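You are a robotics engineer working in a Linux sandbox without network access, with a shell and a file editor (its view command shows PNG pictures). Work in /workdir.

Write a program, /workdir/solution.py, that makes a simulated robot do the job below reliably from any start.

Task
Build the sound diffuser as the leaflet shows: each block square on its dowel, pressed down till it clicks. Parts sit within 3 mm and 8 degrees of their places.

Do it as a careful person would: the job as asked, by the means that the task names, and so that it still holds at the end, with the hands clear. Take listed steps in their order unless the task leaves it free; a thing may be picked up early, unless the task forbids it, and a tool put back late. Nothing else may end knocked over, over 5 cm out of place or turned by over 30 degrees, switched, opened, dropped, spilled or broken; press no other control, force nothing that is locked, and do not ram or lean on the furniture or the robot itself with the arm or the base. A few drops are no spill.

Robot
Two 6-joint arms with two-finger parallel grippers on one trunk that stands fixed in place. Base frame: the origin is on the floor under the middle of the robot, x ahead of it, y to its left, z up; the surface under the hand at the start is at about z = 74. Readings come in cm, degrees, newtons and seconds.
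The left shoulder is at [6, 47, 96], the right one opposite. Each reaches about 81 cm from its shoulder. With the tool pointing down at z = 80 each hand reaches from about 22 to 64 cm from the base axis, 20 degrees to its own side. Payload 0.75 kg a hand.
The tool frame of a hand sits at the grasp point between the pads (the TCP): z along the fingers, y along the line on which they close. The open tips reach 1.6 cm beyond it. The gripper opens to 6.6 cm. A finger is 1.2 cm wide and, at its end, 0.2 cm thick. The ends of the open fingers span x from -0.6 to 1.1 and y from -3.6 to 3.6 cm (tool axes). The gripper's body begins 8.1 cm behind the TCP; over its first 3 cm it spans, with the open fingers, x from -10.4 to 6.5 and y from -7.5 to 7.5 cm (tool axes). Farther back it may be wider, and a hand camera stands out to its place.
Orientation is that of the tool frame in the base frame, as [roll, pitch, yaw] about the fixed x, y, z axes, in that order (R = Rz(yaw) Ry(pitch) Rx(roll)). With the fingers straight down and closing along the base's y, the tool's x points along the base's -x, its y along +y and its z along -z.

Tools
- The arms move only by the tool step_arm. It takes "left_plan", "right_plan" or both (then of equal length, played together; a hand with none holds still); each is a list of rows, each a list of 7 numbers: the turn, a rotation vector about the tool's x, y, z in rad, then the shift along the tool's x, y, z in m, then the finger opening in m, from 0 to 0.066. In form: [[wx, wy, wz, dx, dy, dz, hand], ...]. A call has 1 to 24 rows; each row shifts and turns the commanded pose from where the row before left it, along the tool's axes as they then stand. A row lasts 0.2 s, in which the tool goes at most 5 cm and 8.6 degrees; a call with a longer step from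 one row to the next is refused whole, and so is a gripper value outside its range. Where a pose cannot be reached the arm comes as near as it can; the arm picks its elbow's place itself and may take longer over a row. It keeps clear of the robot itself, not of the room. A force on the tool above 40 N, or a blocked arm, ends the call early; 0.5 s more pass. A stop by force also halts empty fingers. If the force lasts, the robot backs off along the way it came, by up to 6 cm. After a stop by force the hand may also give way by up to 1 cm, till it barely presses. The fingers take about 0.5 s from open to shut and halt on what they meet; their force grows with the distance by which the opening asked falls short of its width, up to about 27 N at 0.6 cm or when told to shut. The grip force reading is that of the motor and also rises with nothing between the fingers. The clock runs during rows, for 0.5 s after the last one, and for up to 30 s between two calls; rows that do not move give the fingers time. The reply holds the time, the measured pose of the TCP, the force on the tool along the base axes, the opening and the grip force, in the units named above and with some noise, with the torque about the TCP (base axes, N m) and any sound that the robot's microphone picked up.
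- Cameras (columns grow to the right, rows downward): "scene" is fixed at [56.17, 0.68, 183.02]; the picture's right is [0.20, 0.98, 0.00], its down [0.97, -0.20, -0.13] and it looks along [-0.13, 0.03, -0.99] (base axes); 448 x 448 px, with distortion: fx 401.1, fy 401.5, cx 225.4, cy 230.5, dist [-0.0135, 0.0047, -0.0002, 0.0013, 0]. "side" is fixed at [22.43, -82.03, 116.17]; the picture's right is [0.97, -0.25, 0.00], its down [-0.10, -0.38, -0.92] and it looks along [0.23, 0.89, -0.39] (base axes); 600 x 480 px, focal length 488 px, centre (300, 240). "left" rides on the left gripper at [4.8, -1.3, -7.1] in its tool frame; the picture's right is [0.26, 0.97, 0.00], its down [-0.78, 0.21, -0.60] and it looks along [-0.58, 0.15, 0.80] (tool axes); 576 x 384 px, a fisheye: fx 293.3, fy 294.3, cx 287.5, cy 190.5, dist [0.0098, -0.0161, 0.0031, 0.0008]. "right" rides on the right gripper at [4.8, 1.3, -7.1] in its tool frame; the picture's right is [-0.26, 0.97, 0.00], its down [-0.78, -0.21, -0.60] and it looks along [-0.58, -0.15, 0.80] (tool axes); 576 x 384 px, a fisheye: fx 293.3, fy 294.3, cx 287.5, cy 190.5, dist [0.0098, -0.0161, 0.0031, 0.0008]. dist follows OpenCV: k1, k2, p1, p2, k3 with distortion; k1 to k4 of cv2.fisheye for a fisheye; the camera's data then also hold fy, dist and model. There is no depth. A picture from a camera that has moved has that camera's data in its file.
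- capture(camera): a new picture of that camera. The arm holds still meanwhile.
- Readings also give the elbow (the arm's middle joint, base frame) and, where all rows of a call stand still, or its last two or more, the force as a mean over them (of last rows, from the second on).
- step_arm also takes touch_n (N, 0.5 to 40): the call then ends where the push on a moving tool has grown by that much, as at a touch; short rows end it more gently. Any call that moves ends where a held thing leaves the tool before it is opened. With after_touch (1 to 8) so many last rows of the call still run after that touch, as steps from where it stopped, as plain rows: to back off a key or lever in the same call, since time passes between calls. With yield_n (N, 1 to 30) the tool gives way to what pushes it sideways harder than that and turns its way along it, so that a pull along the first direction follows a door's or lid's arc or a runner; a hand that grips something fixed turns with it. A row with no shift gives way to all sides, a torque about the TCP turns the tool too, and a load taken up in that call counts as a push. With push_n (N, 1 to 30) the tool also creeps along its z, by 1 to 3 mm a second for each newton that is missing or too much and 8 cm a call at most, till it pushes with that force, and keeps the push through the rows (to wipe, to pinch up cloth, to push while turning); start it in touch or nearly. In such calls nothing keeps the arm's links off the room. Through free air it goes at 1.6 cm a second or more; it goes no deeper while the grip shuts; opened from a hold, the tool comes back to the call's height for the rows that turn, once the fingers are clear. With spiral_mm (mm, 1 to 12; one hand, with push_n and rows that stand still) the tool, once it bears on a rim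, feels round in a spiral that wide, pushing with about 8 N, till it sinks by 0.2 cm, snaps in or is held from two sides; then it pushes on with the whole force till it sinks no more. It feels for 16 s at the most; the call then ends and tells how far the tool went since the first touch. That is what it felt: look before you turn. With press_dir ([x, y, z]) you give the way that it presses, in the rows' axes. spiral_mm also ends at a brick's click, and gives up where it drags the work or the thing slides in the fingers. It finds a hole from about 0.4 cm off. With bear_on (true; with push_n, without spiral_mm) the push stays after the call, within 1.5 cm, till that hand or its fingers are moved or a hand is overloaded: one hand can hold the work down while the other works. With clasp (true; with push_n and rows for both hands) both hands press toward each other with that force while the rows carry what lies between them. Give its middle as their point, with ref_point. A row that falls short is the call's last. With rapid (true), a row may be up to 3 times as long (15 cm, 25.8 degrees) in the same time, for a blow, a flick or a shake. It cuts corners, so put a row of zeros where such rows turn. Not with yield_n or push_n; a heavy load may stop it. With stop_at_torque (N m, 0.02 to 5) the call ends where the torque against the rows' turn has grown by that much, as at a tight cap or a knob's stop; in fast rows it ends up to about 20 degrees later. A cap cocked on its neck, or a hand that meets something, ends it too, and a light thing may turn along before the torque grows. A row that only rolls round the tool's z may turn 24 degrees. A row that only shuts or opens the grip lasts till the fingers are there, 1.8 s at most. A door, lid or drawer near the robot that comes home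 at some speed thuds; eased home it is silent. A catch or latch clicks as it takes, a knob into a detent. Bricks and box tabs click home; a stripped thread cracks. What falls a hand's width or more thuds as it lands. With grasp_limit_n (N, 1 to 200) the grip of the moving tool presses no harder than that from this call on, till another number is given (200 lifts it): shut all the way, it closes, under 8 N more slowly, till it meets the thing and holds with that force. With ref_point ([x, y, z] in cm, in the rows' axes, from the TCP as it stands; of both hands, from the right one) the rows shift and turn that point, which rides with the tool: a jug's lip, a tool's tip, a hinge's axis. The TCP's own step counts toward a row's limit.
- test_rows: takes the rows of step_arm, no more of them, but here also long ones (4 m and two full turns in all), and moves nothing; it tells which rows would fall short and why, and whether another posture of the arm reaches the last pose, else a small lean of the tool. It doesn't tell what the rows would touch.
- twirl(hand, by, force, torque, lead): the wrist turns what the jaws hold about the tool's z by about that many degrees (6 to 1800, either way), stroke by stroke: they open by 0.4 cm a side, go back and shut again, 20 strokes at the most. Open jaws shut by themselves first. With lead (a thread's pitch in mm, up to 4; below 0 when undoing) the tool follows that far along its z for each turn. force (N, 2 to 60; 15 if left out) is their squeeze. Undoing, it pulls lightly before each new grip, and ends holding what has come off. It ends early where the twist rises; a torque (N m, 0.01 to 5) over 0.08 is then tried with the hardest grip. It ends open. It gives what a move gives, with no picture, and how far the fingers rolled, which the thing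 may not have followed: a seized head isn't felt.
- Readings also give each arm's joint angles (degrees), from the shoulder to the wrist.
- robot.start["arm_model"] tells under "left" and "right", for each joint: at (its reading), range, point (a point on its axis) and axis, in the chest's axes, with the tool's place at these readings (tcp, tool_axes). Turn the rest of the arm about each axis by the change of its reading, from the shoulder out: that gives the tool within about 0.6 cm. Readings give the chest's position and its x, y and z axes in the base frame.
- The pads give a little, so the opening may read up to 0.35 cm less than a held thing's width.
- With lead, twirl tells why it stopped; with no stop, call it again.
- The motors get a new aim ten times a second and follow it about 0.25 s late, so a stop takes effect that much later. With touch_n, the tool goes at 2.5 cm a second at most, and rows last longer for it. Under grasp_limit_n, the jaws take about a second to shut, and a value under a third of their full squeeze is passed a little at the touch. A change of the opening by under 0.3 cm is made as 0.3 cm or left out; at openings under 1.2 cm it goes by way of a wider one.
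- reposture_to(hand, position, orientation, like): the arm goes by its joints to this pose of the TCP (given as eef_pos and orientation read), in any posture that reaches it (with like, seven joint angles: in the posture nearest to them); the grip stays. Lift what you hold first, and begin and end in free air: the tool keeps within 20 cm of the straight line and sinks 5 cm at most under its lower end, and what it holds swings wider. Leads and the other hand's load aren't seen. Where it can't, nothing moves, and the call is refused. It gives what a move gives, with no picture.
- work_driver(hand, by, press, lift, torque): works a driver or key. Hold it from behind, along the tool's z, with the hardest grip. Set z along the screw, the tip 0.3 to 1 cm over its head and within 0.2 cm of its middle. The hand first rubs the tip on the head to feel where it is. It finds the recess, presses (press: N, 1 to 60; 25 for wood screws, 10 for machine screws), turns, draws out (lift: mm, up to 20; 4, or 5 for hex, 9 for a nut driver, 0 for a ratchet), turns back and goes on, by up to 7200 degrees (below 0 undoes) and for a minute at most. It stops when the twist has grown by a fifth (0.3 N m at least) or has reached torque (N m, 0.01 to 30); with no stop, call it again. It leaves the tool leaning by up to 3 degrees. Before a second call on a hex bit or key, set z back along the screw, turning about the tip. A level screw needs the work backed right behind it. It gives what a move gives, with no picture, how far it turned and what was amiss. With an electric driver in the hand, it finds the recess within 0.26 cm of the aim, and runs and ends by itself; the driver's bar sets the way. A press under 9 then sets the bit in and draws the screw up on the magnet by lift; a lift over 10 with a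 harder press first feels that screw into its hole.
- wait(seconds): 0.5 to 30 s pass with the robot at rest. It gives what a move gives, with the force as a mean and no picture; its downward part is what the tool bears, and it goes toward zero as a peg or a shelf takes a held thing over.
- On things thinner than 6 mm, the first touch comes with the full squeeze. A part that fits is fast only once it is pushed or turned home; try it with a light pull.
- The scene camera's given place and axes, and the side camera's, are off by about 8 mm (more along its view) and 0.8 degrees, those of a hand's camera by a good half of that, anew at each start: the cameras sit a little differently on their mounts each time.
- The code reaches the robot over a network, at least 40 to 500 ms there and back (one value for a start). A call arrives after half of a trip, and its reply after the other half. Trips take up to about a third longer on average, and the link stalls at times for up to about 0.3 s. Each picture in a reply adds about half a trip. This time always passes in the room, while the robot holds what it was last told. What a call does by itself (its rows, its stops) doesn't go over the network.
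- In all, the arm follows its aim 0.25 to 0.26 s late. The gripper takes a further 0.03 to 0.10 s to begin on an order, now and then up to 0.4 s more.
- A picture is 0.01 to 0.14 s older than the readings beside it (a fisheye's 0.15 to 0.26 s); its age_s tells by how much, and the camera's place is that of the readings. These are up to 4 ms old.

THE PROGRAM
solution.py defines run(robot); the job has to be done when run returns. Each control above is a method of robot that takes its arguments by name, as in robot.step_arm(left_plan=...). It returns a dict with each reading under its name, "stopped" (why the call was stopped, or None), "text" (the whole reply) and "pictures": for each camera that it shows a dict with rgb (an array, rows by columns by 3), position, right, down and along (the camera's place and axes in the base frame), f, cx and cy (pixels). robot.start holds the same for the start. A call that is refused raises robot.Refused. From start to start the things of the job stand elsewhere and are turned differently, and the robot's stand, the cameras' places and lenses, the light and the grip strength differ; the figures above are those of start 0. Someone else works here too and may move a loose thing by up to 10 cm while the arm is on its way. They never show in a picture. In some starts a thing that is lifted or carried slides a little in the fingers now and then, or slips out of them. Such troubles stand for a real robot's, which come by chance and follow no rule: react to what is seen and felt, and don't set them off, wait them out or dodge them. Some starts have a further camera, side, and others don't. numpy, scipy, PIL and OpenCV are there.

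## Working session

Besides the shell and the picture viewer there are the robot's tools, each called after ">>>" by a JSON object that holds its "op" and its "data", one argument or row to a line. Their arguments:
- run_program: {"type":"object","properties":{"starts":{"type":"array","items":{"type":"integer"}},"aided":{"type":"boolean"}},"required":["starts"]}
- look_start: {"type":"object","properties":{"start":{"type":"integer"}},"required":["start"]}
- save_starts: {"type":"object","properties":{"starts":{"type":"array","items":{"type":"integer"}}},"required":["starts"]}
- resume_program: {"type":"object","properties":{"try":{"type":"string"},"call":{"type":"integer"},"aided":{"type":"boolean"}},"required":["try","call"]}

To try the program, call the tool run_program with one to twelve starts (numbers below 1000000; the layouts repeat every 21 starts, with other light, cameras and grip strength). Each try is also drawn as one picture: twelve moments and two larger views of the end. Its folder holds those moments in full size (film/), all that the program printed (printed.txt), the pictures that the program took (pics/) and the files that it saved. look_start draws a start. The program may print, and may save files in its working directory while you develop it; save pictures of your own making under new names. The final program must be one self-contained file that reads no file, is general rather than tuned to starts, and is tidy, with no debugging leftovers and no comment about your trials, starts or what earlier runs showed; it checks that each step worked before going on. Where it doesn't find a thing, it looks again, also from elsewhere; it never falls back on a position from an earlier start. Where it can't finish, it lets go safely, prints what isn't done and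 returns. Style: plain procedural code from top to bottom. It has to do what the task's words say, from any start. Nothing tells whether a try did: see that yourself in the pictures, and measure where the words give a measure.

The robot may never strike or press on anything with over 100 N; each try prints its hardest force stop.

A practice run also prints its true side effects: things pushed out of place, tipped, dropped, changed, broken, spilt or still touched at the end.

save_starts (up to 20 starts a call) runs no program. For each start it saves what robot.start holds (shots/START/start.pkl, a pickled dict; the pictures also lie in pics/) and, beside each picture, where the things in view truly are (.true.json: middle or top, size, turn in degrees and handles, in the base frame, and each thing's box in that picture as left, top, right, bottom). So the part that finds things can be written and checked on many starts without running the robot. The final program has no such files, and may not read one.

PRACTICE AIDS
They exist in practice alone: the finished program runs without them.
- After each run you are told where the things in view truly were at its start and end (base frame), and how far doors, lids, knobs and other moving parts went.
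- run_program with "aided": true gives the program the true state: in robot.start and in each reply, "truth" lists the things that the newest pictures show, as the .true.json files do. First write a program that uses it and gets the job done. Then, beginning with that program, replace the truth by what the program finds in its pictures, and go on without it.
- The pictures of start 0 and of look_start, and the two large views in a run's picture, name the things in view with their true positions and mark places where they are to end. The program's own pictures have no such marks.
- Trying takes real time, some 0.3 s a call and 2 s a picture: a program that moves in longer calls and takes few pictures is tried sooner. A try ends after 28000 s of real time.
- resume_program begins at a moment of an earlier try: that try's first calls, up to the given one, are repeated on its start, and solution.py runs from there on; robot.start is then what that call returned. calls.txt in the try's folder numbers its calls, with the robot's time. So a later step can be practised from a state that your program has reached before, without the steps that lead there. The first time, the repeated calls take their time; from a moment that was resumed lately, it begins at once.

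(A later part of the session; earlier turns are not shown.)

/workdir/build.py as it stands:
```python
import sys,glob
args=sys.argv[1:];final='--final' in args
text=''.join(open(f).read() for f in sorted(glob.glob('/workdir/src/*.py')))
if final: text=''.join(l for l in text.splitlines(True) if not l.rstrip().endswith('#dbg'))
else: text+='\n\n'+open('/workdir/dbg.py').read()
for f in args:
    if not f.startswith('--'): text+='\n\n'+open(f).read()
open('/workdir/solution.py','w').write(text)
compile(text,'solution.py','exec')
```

```bash
cd /workdir && sed -n 1,280p src/i_job.py
```

```text
# ---------------------------------------------------------------- looking round

def park_pose(world, arm):
    """A place beside the work at which the arm hides least of the table from the scene camera."""
    side, pic = np.sign(arm["shoulder"][1]), world["robot"].start["pictures"]["scene"]
    table = np.stack(np.meshgrid(np.arange(28, 70, 3), np.arange(-36, 48, 3), [TABLE]), -1).reshape(-1, 3)
    poses = [pointing([x, y * side, 105], heading * side * RAD) for x, y, heading in ((26, 50, 0), (19, 27, -57), (16, 68, 64))]
    hidden = []
    for T in poses:
        view = {"pic": pic, "rig": world["scene"]["T"], "mount": np.eye(4), "mask": np.zeros(pic["rgb"].shape[:2], np.uint8)}
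        for hull in arm_hulls(arm, inverse(arm, T)):
            hide(view, hull, 3)
        hidden.append(1 - in_sight(view, pixels(view, table)).mean() + 0.03 * len(hidden))
    return poses[np.argmin(hidden)]


def park(world):
    """Take the busy arm out of the way; with a block in its hand it stays over the table."""
    arm = world["busy"]
    if arm and arm["held"]:
        travel(world, arm, pointing([33, 34 * np.sign(arm["shoulder"][1]), TABLE + 22]), 0)
    elif arm:
        travel(world, arm, arm["park"], 0)
        world["busy"] = None


def employ(world, arm):
    """Only one arm at a time is over the table."""
    if world["busy"] is not arm:
        park(world)
    world["busy"] = arm


def swing(arm, T):
    """A move high over the near part of the table, where nothing stands that tall."""
    for _ in range(3):
        try:
            return follow(arm, paced(arm, [arm["q"], joints_for(arm, T)], 4.0), 1)
        except Setback:
            get_in_step(arm)


def first_survey(world):
    """Find the things, and each arm's and camera's errors, from the scene camera and a tour of each hand."""
    robot, views = world["robot"], []
    for arm in world["arms"]:
        arm["park"] = park_pose(world, arm)
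        swing(arm, arm["park"])
    look(world, world["scene"])
    for arm in world["arms"]:
        side, shots = np.sign(arm["shoulder"][1]), []
        for x, y, heading in ((38, 38, -60), (44, 20, -70), (36, 6, -10), (35, 20, 35)):
            swing(arm, pointing([x, y * side, TABLE + 20], heading * side * RAD))
            shots.append((robot.capture(camera=arm["name"])["pictures"][arm["name"]], arm["q"], arm["sense"]))
        arm["mount"] = find_mount([shot[0] for shot in shots], arm["nominal_mount"], WIDE_OPEN)
        for pic, arm["q"], arm["sense"] in shots:
            arm["way"] = 1.0
            views.append(digest(world, arm, pic)["view"])
        swing(arm, arm["park"])
    world["leaflet"] = find_leaflet(views + [look(world, world["scene"])["view"]])


def look_at(world, points, normals):
    """Look at these points with a hand's camera; if no hand gets a sight of them, with the scene camera."""
    arm, T = choose_viewpoint(world, np.array(points), np.array(normals))
    if arm:
        employ(world, arm)
        travel(world, arm, T)
    return look(world, arm or world["scene"])


def lost(world):
    return [thing for thing in world["things"] if thing["state"] == "lost"]


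def likely_place(result, thing):
    """Where a lost thing may be: at a patch of its colour that a view leaves unexplained, or where it was last."""
    eye, last = eye_of(result["view"]), thing["T"][:3, 3]
    ways = [patch.mean(0) for patch in stray_patches(result["view"], result["model"], thing["kind"], True)[0]]
    places = [eye + way * (TABLE + 3 - eye[2]) / way[2] for way in ways]
    return min([p for p in places if np.linalg.norm(p - last) < 25], key=lambda p: np.linalg.norm(p - last), default=last)


def seek(world):
    """Look for the lost things: with the scene camera, then with the hands, at likely places and all over."""
    say('  SEEK', [t['kind'] for t in lost(world)])  #dbg
    park(world)
    overview = look(world, world["scene"])
    table = np.stack(np.meshgrid(np.arange(28, 76, 4), np.arange(-44, 58, 4), [TABLE + 2]), -1).reshape(-1, 3)
    for k in range(10):
        if not lost(world) or not len(table):
            break
        points, normal = table, EZ
        places = [likely_place(overview, thing) for thing in lost(world) if thing["T"] is not None]
        if places and k < 4:
            points = places[k % len(places)] * [1, 1, 0] + [0, 0, TABLE + 4] + CORNERS * [2 + k, 2 + k, 2]
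            normal = unit(EZ + 0.5 * min(k, 1) * rz(np.array(2.1 * k))[0])
        view = look_at(world, points, np.tile(normal, (len(points), 1)))["view"]
        table = table[~in_sight(view, pixels(view, table), 30) | (np.linalg.norm(table - eye_of(view), axis=1) > 38)]
    for thing in lost(world):
        thing["sought"] = True


def make_sure_of_board(world):
    """The bare cell tells which way round the board lies."""
    board = world["board"]
    for _ in range(4):
        if board["state"] == "lost":
            raise Setback("the board is not found")
        if len(on_board(world)) > 1 or board["bare"][0] - board["bare"][1:].max() > 3:
            return
        look_at(world, [apply(board["T"], dowel_foot((r, c)) + EZ) for r in (1, 2) for c in (1, 2)], [EZ] * 4)


def make_sure_of_holes(world, kind):
    """Look at the ends of the loose blocks of a kind till it is clear where their holes are."""
    for _ in range(5):
        unsure = [block for block in loose(world, kind) if block["hole"] * block["sure"] < 0.9]
        if not unsure:
            return
        faces = [end_face(block, end) for block in unsure for end in (-1, 1)]
        faces = [face for face in faces if face[2, 2] > -0.5]
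        say('  holes', [(t['T'][:3, 3], t['hole']) for t in unsure])  #dbg
        look_at(world, [face[:3, 3] for face in faces], [face[:3, 2] for face in faces])


# ---------------------------------------------------------------- taking, turning and seating blocks

# Offsets for further tries where a block stays on top of something: along and across the pads.
NUDGES = 0.13 * np.array([[0, 0], [0, 0], [1, 0], [-1, 0], [0, 1], [0, -1]])


def drawn_back(T, block):
    """The tool pose T, drawn up between its open fingers till their tips clear the block."""
    way = unit(EZ - T[2, 1] * T[:3, 1])
    return shifted(T, way * (max((corners(block) @ way).max() - T[:3, 3] @ way + 1.7, 0) + 1.5))


def pick(world, arm, block, grip, opening, askew=False):
    employ(world, arm)
    arm["opening"], planned = opening, block["T"]
    travel(world, arm, drawn_back(block["T"] @ grip, block))
    for _ in range(3):
        stir(world, [block], 0.25, 4)
        result = look(world, arm)
        moved = gap(planned, block["T"])
        if block["state"] != "loose" or np.linalg.norm(moved[:3]) > 2.5 or np.linalg.norm(moved[3:]) > 0.4:
            raise Setback("the %s block is not as it was" % block["kind"])
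        miss = gap(true_pose(arm), drawn_back(block["T"] @ grip, block))
        say('    hover miss', deg(miss), 'moved', deg(moved), block['number'] in result['right'])  #dbg
        if np.linalg.norm(miss[:2]) < 0.5 and np.linalg.norm(miss[3:]) < 4 * RAD:
            break
        glide(arm, drawn_back(block["T"] @ grip, block), 1.0, 1)
    glide(arm, block["T"] @ grip, 1.0)
    if gap(true_pose(arm), block["T"] @ grip)[2] < -0.7:
        world["failed"].append(block["T"] @ grip)
        raise Setback("the fingers met something")
    say('    grip miss', deg(gap(true_pose(arm), block['T'] @ grip)), arm['force'])  #dbg
    span = 2 * block["half"][abs(grip[:3, 1]).argmax()]
    set_fingers(arm, span - SQUEEZE)
    send(arm, [arm["aim"]])
    if not span - 0.55 < arm["width"] < span + (1.8 if askew else 0.35):
        world["failed"].append(block["T"] @ grip)
        raise Setback("the fingers did not close on the block")
    block.update(state="held", hold=inv(true_pose(arm)) @ block["T"], seen=True, askew=askew, span=span)
    arm["held"] = block
    glide(arm, raised(true_pose(arm), 3.0), 1.0, 1)
    look_with_block(world, arm)


def slipped(arm):
    return arm["held"] and arm["width"] < arm["held"]["span"] - 0.7


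def look_with_block(world, arm):
    before = arm["held"]["hold"]  #dbg
    result = look(world, arm)
    say('    hold change', deg(gap(before, arm['held']['hold'])), arm['held']['seen'], result['view']['held'][:3], 'width', arm['width'])  #dbg
    if slipped(arm):
        raise Setback("the block has slipped out")
    return result


def held_pose(arm):
    return true_pose(arm) @ arm["held"]["hold"]


def bring(arm, T, pace=0.7, rest=0, learn=True):
    glide(arm, T @ inv(arm["held"]["hold"]), pace, rest, learn)


def let_go(arm):
    block, arm["held"] = arm["held"], None
    set_fingers(arm, WIDE_OPEN if block["askew"] else OPEN)
    glide(arm, drawn_back(true_pose(arm), block), 1.0, 1, False)


def set_down(world, arm, T):
    block = arm["held"]
    travel(world, arm, raised(T, 2.0) @ inv(block["hold"]))
    look_with_block(world, arm)
    if clearances([heights(world, 0.2)], T, outline(dict(block, T=np.eye(4))))[0] < -0.7:
        raise Setback("the place is not free any more")
    bring(arm, raised(T, 0.5))
    bring(arm, raised(T, -0.05), 0.4, 0, False)
    say('    set down miss', deg(gap(held_pose(arm), T)), arm['force'])  #dbg
    put(world, block, shifted(T, (held_pose(arm) - T)[:3, 3] * [1, 1, 0]), on_level(0.8, 15) if block["askew"] else on_level(0.3, 4))
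    block.update(level=True, sure=True)
    let_go(arm)
    look(world, arm)


def foot_miss(arm, seat):
    """From the seat to where the held block's lower end is."""
    foot = -EZ * arm["held"]["half"][2]
    return apply(held_pose(arm), foot) - apply(seat, foot)


def sink(arm, seat, aside, height):
    """Lower the held block's foot to this height over its seat in small steps; tells whether nothing held it up."""
    start, droops = foot_miss(arm, seat)[2], [arm["droop"]]
    for z in np.linspace(start, height, int(abs(start - height) / 0.32) + 2)[1:]:
        droops.append(arm["droop"])
        bring(arm, shifted(seat, aside + z * EZ))
        if foot_miss(arm, seat)[2] > z + 0.42:
            arm["droop"] = droops[-2]
            bring(arm, shifted(seat, aside + z * EZ), learn=False)
        if foot_miss(arm, seat)[2] > z + 0.42:
            return False
    return True


def look_at_seat(world, arm, cell):
    before = seat_pose(world["board"], cell)
    look_with_block(world, arm)
    if world["board"]["state"] == "lost" or np.linalg.norm(gap(before, seat_pose(world["board"], cell))[:3]) > 2:
        raise Setback("the board has moved")


def line_up(world, arm, cell, yaw, aside, level):
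    """Hold the block just over a level, at an offset from its seat, as exactly as the camera and the joints allow."""
    for looks in range(3):
        seat = seat_pose(world["board"], cell, yaw)
        if looks or foot_miss(arm, seat)[2] > level + 2:
            bring(arm, shifted(seat, aside + EZ * (level + (1.1 if level == DOWEL_HEIGHT else 1.5))), 0.7, 1)
        if foot_miss(arm, seat)[2] > level + 0.8:
            sink(arm, seat, aside, level + 0.65)
        read = foot_miss(arm, seat) - aside  #dbg
        look_at_seat(world, arm, cell)
        miss = foot_miss(arm, seat_pose(world["board"], cell, yaw)) - aside
        say('    line up', level, aside * 10, 'read', read * 10, 'seen', miss * 10, 'turn', deg(gap(held_pose(arm), seat))[3:], arm['force'])  #dbg
        if arm["held"]["seen"] and np.linalg.norm(miss[:2]) < 0.16 + 0.04 * looks:
            return
    if not arm["held"]["seen"]:
        raise Setback("the held block cannot be made out")


def lower_onto_dowel(world, arm, cell, yaw):
    """Take the block down past each neighbour's top and onto the dowel; tells whether it went."""
    round_it = neighbours(world, cell)
    stalls = {level: 0 for level in [DOWEL_HEIGHT] + [length for _, length in round_it]}
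    for _ in range(16):
        ahead = [level for level in stalls if level < foot_miss(arm, seat_pose(world["board"], cell, yaw))[2] + 0.25]
        if not ahead or stalls[max(ahead)] == len(NUDGES):
            return not ahead
        level = max(ahead)
        away = sum((np.r_[step, 0] * (0.14 if length == level else 0.07) / np.abs(step).sum() ** 2
                    for step, length in round_it if length >= level > DOWEL_HEIGHT), np.zeros(3))
        across = true_pose(arm)[:3, 1] * [1, 1, 0]
        aside = -world["board"]["T"][:3, :3] @ away.clip(-0.15, 0.15) + NUDGES[stalls[level]] @ [np.cross(EZ, across), across]
        line_up(world, arm, cell, yaw, aside, level)
        seat = seat_pose(world["board"], cell, yaw)
        passed = sink(arm, seat, aside, level - 0.7)
        say('    level', level, 'foot', foot_miss(arm, seat) * 10, arm['force'], passed, stalls[level])  #dbg
        for newtons in (6, 9) if level == DOWEL_HEIGHT and not passed else ():
            if foot_miss(arm, seat)[2] > level - 0.35:
                bear_down(arm, newtons)
                say('    coax', newtons, foot_miss(arm, seat) * 10, arm['force'])  #dbg
```

```bash
cd /workdir && sed -n 281,540p src/i_job.py; cat dbg.py; cat ev.py
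```

```text
        if foot_miss(arm, seat)[2] > level - 0.35:
            stalls[level] += 1
            bring(arm, shifted(seat, foot_miss(arm, seat) + 1.0 * EZ), 0.7, 1, False)
    return False


def press(arm, forces):
    """Press straight down, harder and harder, till there is a click."""
    for newtons in forces:
        if arm["clicks"]:
            break
        bear_down(arm, newtons)
        say('    press', newtons, 'z %.2f' % true_pose(arm)[2, 3], arm['force'], arm['clicks'])  #dbg
    ease_off(arm)


def seat_block(world, arm, cell, T):
    block, board = arm["held"], world["board"]
    yaw = np.round(rotvec(board["T"][:3, :3].T @ T[:3, :3])[2] / (np.pi / 2)) * np.pi / 2
    entry = entry_height(world, cell)
    travel(world, arm, raised(T, entry) @ inv(block["hold"]))
    look_at_seat(world, arm, cell)
    bring(arm, raised(seat_pose(board, cell, yaw), entry), 0.7, 1)
    arm["clicks"] = 0
    went_on = lower_onto_dowel(world, arm, cell, yaw)
    if went_on:
        bring(arm, raised(seat_pose(board, cell, yaw), -0.1), 0.4, 0, False)
        press(arm, (8, 14, 20))
    if went_on and not arm["clicks"]:
        send(arm, [arm["aim"]])
        look_at_seat(world, arm, cell)
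        went_on = foot_miss(arm, seat_pose(board, cell, yaw))[2] < 0.9
        say('    no click', foot_miss(arm, seat_pose(board, cell, yaw)) * 10)  #dbg
    if not went_on:
        world["failed"].append(T @ inv(block["hold"]))
        raise Setback("the block does not go onto its dowel")
    put_on_board(world, block, cell, seat_pose(board, cell, yaw))
    block["home"] = arm["clicks"] > 0
    let_go(arm)
    stir(world, on_board(world), 0.1, 0.7)
    look(world, arm)


def press_home(world, block):
    """Press a block that is on its dowel down with the shut fingertips."""
    T = fingertip_poses(apply(block["T"], EZ * block["half"][2]))
    maps = [heights(world, 0.15, block), heights(world, 1.0, block)]
    cost = np.array([pose_costs(world, arm, T, maps, 2.0, 0.5, 0.0) + 0.2 * (arm is not world["busy"]) for arm in world["arms"]])
    if not np.isfinite(cost.min()):
        raise Setback("no way to press the block")
    hand, k = np.unravel_index(cost.argmin(), cost.shape)
    arm, touch = world["arms"][hand], inv(block["T"]) @ T[k]
    employ(world, arm)
    arm["opening"] = OPEN
    travel(world, arm, raised(T[k], 2.2))
    look(world, arm)
    if block["state"] != "seated":
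        raise Setback("the board has moved")
    set_fingers(arm, 0.0)
    glide(arm, raised(block["T"] @ touch, 1.2), 0.7)
    glide(arm, raised(block["T"] @ touch, -0.1), 0.4, 0, False)
    arm["clicks"], block["pressed"] = 0, block["pressed"] + 1
    try:
        press(arm, (12, 20, 26, 31, 35))
    finally:
        block["home"] = arm["clicks"] > 0
    glide(arm, raised(true_pose(arm), 2.5), 1.0, 0, False)
    set_fingers(arm, OPEN)


# ---------------------------------------------------------------- the job

def next_cell(world, kind=None):
    """The leaflet's order, lowest blocks first; among equals the cell that is hardest to reach."""
    taken = [thing["cell"] for thing in world["things"]]
    free = [cell for cell in CELLS if cell not in taken and kind in (None, PLAN[cell[0]][cell[1]])]
    return min(free, default=None, key=lambda cell: (
        LENGTH[PLAN[cell[0]][cell[1]]],
        -min(np.linalg.norm(seat_pose(world["board"], cell)[:3, 3] - arm["shoulder"]) for arm in world["arms"])))


def loose(world, kind=None):
    return [t for t in known(world) if not t["cell"] and t["kind"] in ((kind,) if kind else LENGTH)]


def note_fallen_onto_dowels(world):
    """A block that slipped right over its dowel only needs pressing."""
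    for block in loose(world):
        cell = min(CELLS, key=lambda cell: np.linalg.norm(gap(seat_pose(world["board"], cell), block["T"])[:2]))
        seat = seat_pose(world["board"], cell)
        off = abs(gap(seat, named_like(block["T"], seat)))
        if PLAN[cell[0]][cell[1]] == block["kind"] and (off < [0.35, 0.35, 0.7, 0.1, 0.1, 0.1]).all() \
                and cell not in [thing["cell"] for thing in world["things"]]:
            put_on_board(world, block, cell, seat)


def fetch(world, blocks, must_move):
    """Take up that one of these blocks of a kind which gets to its cell most easily; tells whether one was taken."""
    cell, clear = next_cell(world, blocks[0]["kind"]), [block for block in blocks if block["hole"] >= 0.5]
    for leeway in (0.0, 1.0) if clear else ():
        plan = make_plan(world, cell, leeway, blocks[0] if must_move else None)
        (cost, arm, grip), block = min(((choose_grip(world, plan, b, leeway), b) for b in clear), key=lambda e: e[0][0])
        say('  FETCH', cell, block['kind'], block['T'][:3, 3], block['T'][:3, 2], 'cost %.1f' % cost, arm['name'], 'grip', grip[:3, 3], grip[:3, 2], grip[:3, 0], 'onward %.1f' % plan['onward'].min(), 'clock', DBG.get('clock'))  #dbg
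        if np.isfinite(cost):
            pick(world, arm, block, grip, OPEN - 0.7 * leeway)
            return True
    for block in blocks if must_move or not clear or np.isfinite(plan["onward"].min()) else ():
        cost, arm, grip, opening = choose_rough_grip(world, block)
        say('  HAUL', block['T'][:3, 3], block['T'][:3, 2], 'cost %.1f' % cost, arm and (arm['name'], 'grip', grip[:3, 3], grip[:3, 2], grip[:3, 1], opening))  #dbg
        if np.isfinite(cost):
            pick(world, arm, block, grip, opening, True)
            return True
    return False


def shove(world, block):
    """Push a block that cannot be gripped where it is; tells whether there is a way to."""
    cost, arm, T, stroke = choose_shove(world, block)
    say('  SHOVE', block['kind'], block['T'][:3, 3], 'cost %.1f' % cost, stroke)  #dbg
    if not np.isfinite(cost):
        return False
    employ(world, arm)
    arm["opening"], touch = OPEN, inv(block["T"]) @ T
    travel(world, arm, raised(T, corners(block)[:, 2].max() - T[2, 3] + 3.5))
    look(world, arm)
    if block["state"] != "loose" or np.linalg.norm(gap(T, block["T"] @ touch)[:3]) > 1.5:
        raise Setback("the %s block is not as it was" % block["kind"])
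    set_fingers(arm, 0.0)
    glide(arm, block["T"] @ touch, 1.0)
    block.update(state="lost", sought=False, T=shifted(block["T"], stroke * 5 / 7))
    world["views"] = []
    glide(arm, shifted(true_pose(arm), stroke), 0.5, 0, False)
    glide(arm, shifted(true_pose(arm), 5 * EZ - 0.2 * stroke), 1.0, 0, False)
    set_fingers(arm, OPEN)
    return True


def take_next(world):
    """Take a block that has fallen on or against something, else one for the next cell, else one that is in the way."""
    cell, board = next_cell(world), world["board"]
    kind, site = PLAN[cell[0]][cell[1]], dict(board, half=board["half"] + [0.5, 0.5, 15])
    make_sure_of_holes(world, kind)
    wanted = loose(world, kind)
    fallen = [b for b in loose(world) if not b["level"] and b["kind"] == kind or collides(b, [site])]
    fallen.sort(key=lambda block: -block["T"][2, 3])
    if any(fetch(world, [block], True) for block in fallen) or wanted and fetch(world, wanted, False):
        return
    spots = [dict(block, half=block["half"] + 3.5) for block in wanted + fallen]
    spots.append(dict(board, T=seat_pose(board, cell), half=np.full(3, 10.0)))
    in_the_way = [b for b in loose(world) if collides(b, [spot for spot in spots if spot["T"] is not b["T"]])]
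    world["rng"].shuffle(in_the_way)
    if wanted and any(fetch(world, [b], True) for b in in_the_way) or any(shove(world, b) for b in fallen + wanted):
        return
    for thing in lost(world):
        thing["sought"] = False
    raise Setback("no %s block can be taken" % kind)


def next_step(world):
    """Do the next piece of the job; tells whether any was left."""
    arm = holder(world)
    if arm and world["board"]["state"] != "lost":
        cell = next_cell(world, arm["held"]["kind"])
        T, is_seat = choose_station(world, arm, cell, cell == next_cell(world))
        if is_seat:
            seat_block(world, arm, cell, T)
        else:
            set_down(world, arm, T)
        return True
    look(world, world["scene"])
    if any(not thing["sought"] for thing in lost(world)) or world["board"]["state"] == "lost":
        seek(world)
    make_sure_of_board(world)
    if arm:
        return True
    note_fallen_onto_dowels(world)
    unclicked = [block for block in on_board(world)[1:] if not block["home"] and block["pressed"] < 2]
    if unclicked:
        press_home(world, unclicked[0])
    elif next_cell(world):
        take_next(world)
    return bool(unclicked or next_cell(world))


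def recover(world):
    """After a setback: note a lost block, free the fingers and draw the hand up."""
    arm = world["busy"]
    if arm is None:
        return
    if not arm["in_step"]:
        get_in_step(arm)
    if slipped(arm):
        last = frame(None, np.minimum(held_pose(arm)[:3, 3], [99, 99, TABLE + 9]))
        arm["held"].update(state="lost", T=last, hole=0.0, sought=False)
        arm["held"], world["views"] = None, []
    if not arm["held"]:
        set_fingers(arm, OPEN)
    maps, here = [heights(world, 1.0)], true_pose(arm)
    lifts = np.arange(0.0, 13.0)
    poses = raised(here, lifts)
    usable = room(arm, joints_for(arm, poses, arm["q"])) > -3
    clear = clearances(maps, poses, carried_points(arm))[0] > 1.5
    lift = lifts[usable & clear][0] if (usable & clear).any() else lifts[usable].max(initial=0)
    if lift:
        glide(arm, raised(here, lift), 1.0, 0, False)


def put_away(world):
    arm = holder(world)
    if arm:
        set_down(world, arm, choose_station(world, arm, next_cell(world, arm["held"]["kind"]), False)[0])
    park(world)
    return True


def attempt(step, world):
    """A step's result; None after a setback, from which the arm then recovers."""
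    for action in (step, recover, recover):
        try:
            result = action(world)
            return result if action is step else None
        except (Setback, world["robot"].Refused, ValueError, cv2.error) as trouble:
            if not isinstance(trouble, Setback): say('EXCEPTION', __import__('traceback').format_exc())  #dbg
            say('SETBACK', trouble, DBG.get('clock'))  #dbg
            DBG['setbacks'] = DBG.get('setbacks', 0) + 1  #dbg
    return None


def blocks_home(world):
    return [thing["cell"] for thing in world["things"] if thing["home"]]


def run(robot):
    world = make_world(robot)
    DBG['world'] = world  #dbg
    first_survey(world)
    fruitless = 0
    while fruitless < 20:
        before = len(blocks_home(world))
        if attempt(next_step, world) is False:
            break
        fruitless = 0 if len(blocks_home(world)) > before else fruitless + 1
    for _ in range(3):
        if attempt(put_away, world):
            break
    look(world, world["scene"])  #dbg
    for cell in CELLS:
        if cell not in blocks_home(world):
            print("not done: the %s block in row %d, column %d" % (PLAN[cell[0]][cell[1]], cell[0] + 1, cell[1] + 1))
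    print("home", len(blocks_home(world)), "setbacks", DBG.get('setbacks'), "clock", DBG["clock"], "looks", DBG.get("n"))  #dbg
import pickle, time, os
np.set_printoptions(precision=2,suppress=True,linewidth=250,legacy='1.25')
DBG={'out':None,'log':[],'t0':time.time(),'n':0}
def say(*a):
    if DBG['out'] is None: DBG['out']=open('out.txt','w')
    print(' '.join(str(x) for x in a).replace('array',''),file=DBG['out']);DBG['out'].flush()
def dump(**k):
    with open('log.pkl','ab') as f: pickle.dump(k,f)
def deg(g): return np.r_[g[:3]*10,g[3:]/RAD].round(1)
def report(world,source,result):
    view=result['view'];n=DBG['n'];DBG['n']+=1;s=1.5
    im=cv2.resize(view['pic']['rgb'][...,::-1],None,fx=s,fy=s,interpolation=cv2.INTER_CUBIC)
    for k in cv2.findContours(view['mask'],cv2.RETR_LIST,cv2.CHAIN_APPROX_NONE)[0]: cv2.polylines(im,[np.int32((k+.5)*s)],True,(255,120,0),1)
    for e,col in ((view.get('edges'),(0,255,0)),(view.get('held',[None]*4)[3],(255,255,0))):
        if e:
            for uv,g,ok in zip(*e): cv2.circle(im,tuple(np.int32(((uv+.5)*s-.5)*16)),18,col if ok else (0,0,255),-1,cv2.LINE_AA,4)
    cv2.putText(im,str(n),(5,20),0,.7,(255,255,255),2);cv2.imwrite('k%03d.jpg'%n,im,[1,85])
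    t=view.get('tally');msg=''
    if t: msg='sup %d/%d'%(t[1][:,1].sum(),t[1][:,0].sum())
    say('      [%d] %s known %d right %d vague %s wrong %s %s'%(n,source['name'],len(known(world)),len(result['right']),result['vague'],result['wrong'],msg))
    cp=lambda d:{k:v for k,v in d.items() if k!='robot'}
    dump(what='look',n=n,source=source['name'],rig=view['rig'],mount=view['mount'],truth=DBG.get('truth'),things=[cp(t) for t in world['things']],arm=cp(source),leaflet=world['leaflet'])
def snapshot(world,source=None,pic=None,what='before'):
    import zlib
    w={k:v for k,v in world.items() if k not in('robot','ground','arms','busy','views')}
    w['arms']=[{k:v for k,v in a.items() if k!='robot'} for a in world['arms']]
    w['ground']=zlib.compress(np.int8(world['ground']*30).tobytes(),1);w['busy']=world['busy'] and world['busy']['name'];w['nviews']=len(world['views'])
    dump(what=what,n=DBG['n'],world=w,source=source and source['name'],pic=pic and {k:v for k,v in pic.items() if k!='rgb'},clock=DBG.get('clock'))
from dev import *
import sys,os,re,collections
load_src(globals())
for F in sys.argv[1:]:
    out=open(F+'/out.txt').read() if os.path.exists(F+'/out.txt') else ''
    pr=open(F+'/printed.txt').read().strip().split('\n') if os.path.exists(F+'/printed.txt') else ['']
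    msg=''
    if os.path.exists(F+'/log.pkl'):
        L=[l for l in read_log(F) if l['what']=='look' and l['truth']]
        if L:
            B=truth_bodies(L[-1]['truth'],globals());n=0;worst=np.zeros(3)
            if B and B[0]['kind']=='board':
                for c in CELLS:
                    S=seat_pose(B[0],c)
                    for b in B[1:]:
                        d=b['T'][:3,3]-S[:3,3]
                        if b['kind']==PLAN[c[0]][c[1]] and np.linalg.norm(d)<1.6:
                            n+=1;worst=np.maximum(worst,[np.hypot(*d[:2])*10,abs(d[2])*10,abs(wrap(np.arctan2(b['T'][1,0],b['T'][0,0])-np.arctan2(S[1,0],S[0,0]),np.pi/2))/RAD])
                B0=truth_bodies(L[0]['truth'],globals())
                msg='true %d worst %s board moved %s'%(n,worst.round(1),deg(gap(B0[0]['T'],B[0]['T']))[[0,1,5]])
    sb=collections.Counter(re.sub(r' [\d.]+$','',l[8:])[:60] for l in out.split('\n') if l.startswith('SETBACK'))
    print(F[5:],'|',pr[-1][:100],'|',msg,'| slips',out.count('left the tool'),'hauls',out.count('HAUL'),'seeks',out.count('SEEK'),'noclick',out.count('no click'))
    if sb: print('      ',dict(sb))
```

```bash
cd /workdir && python3 build.py && grep -c "drop_hook\|inject" solution.py; tail -5 solution.py | cut -c1-150; df -h /workdir | tail -1
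```

```text
0
    import zlib
    w={k:v for k,v in world.items() if k not in('robot','ground','arms','busy','views')}
    w['arms']=[{k:v for k,v in a.items() if k!='robot'} for a in world['arms']]
    w['ground']=zlib.compress(np.int8(world['ground']*30).tobytes(),1);w['busy']=world['busy'] and world['busy']['name'];w['nviews']=len(world['views'
    dump(what=what,n=DBG['n'],world=w,source=source and source['name'],pic=pic and {k:v for k,v in pic.items() if k!='rgb'},clock=DBG.get('clock'))
/dev/vda        252G  7.2G   74G   9% /
```

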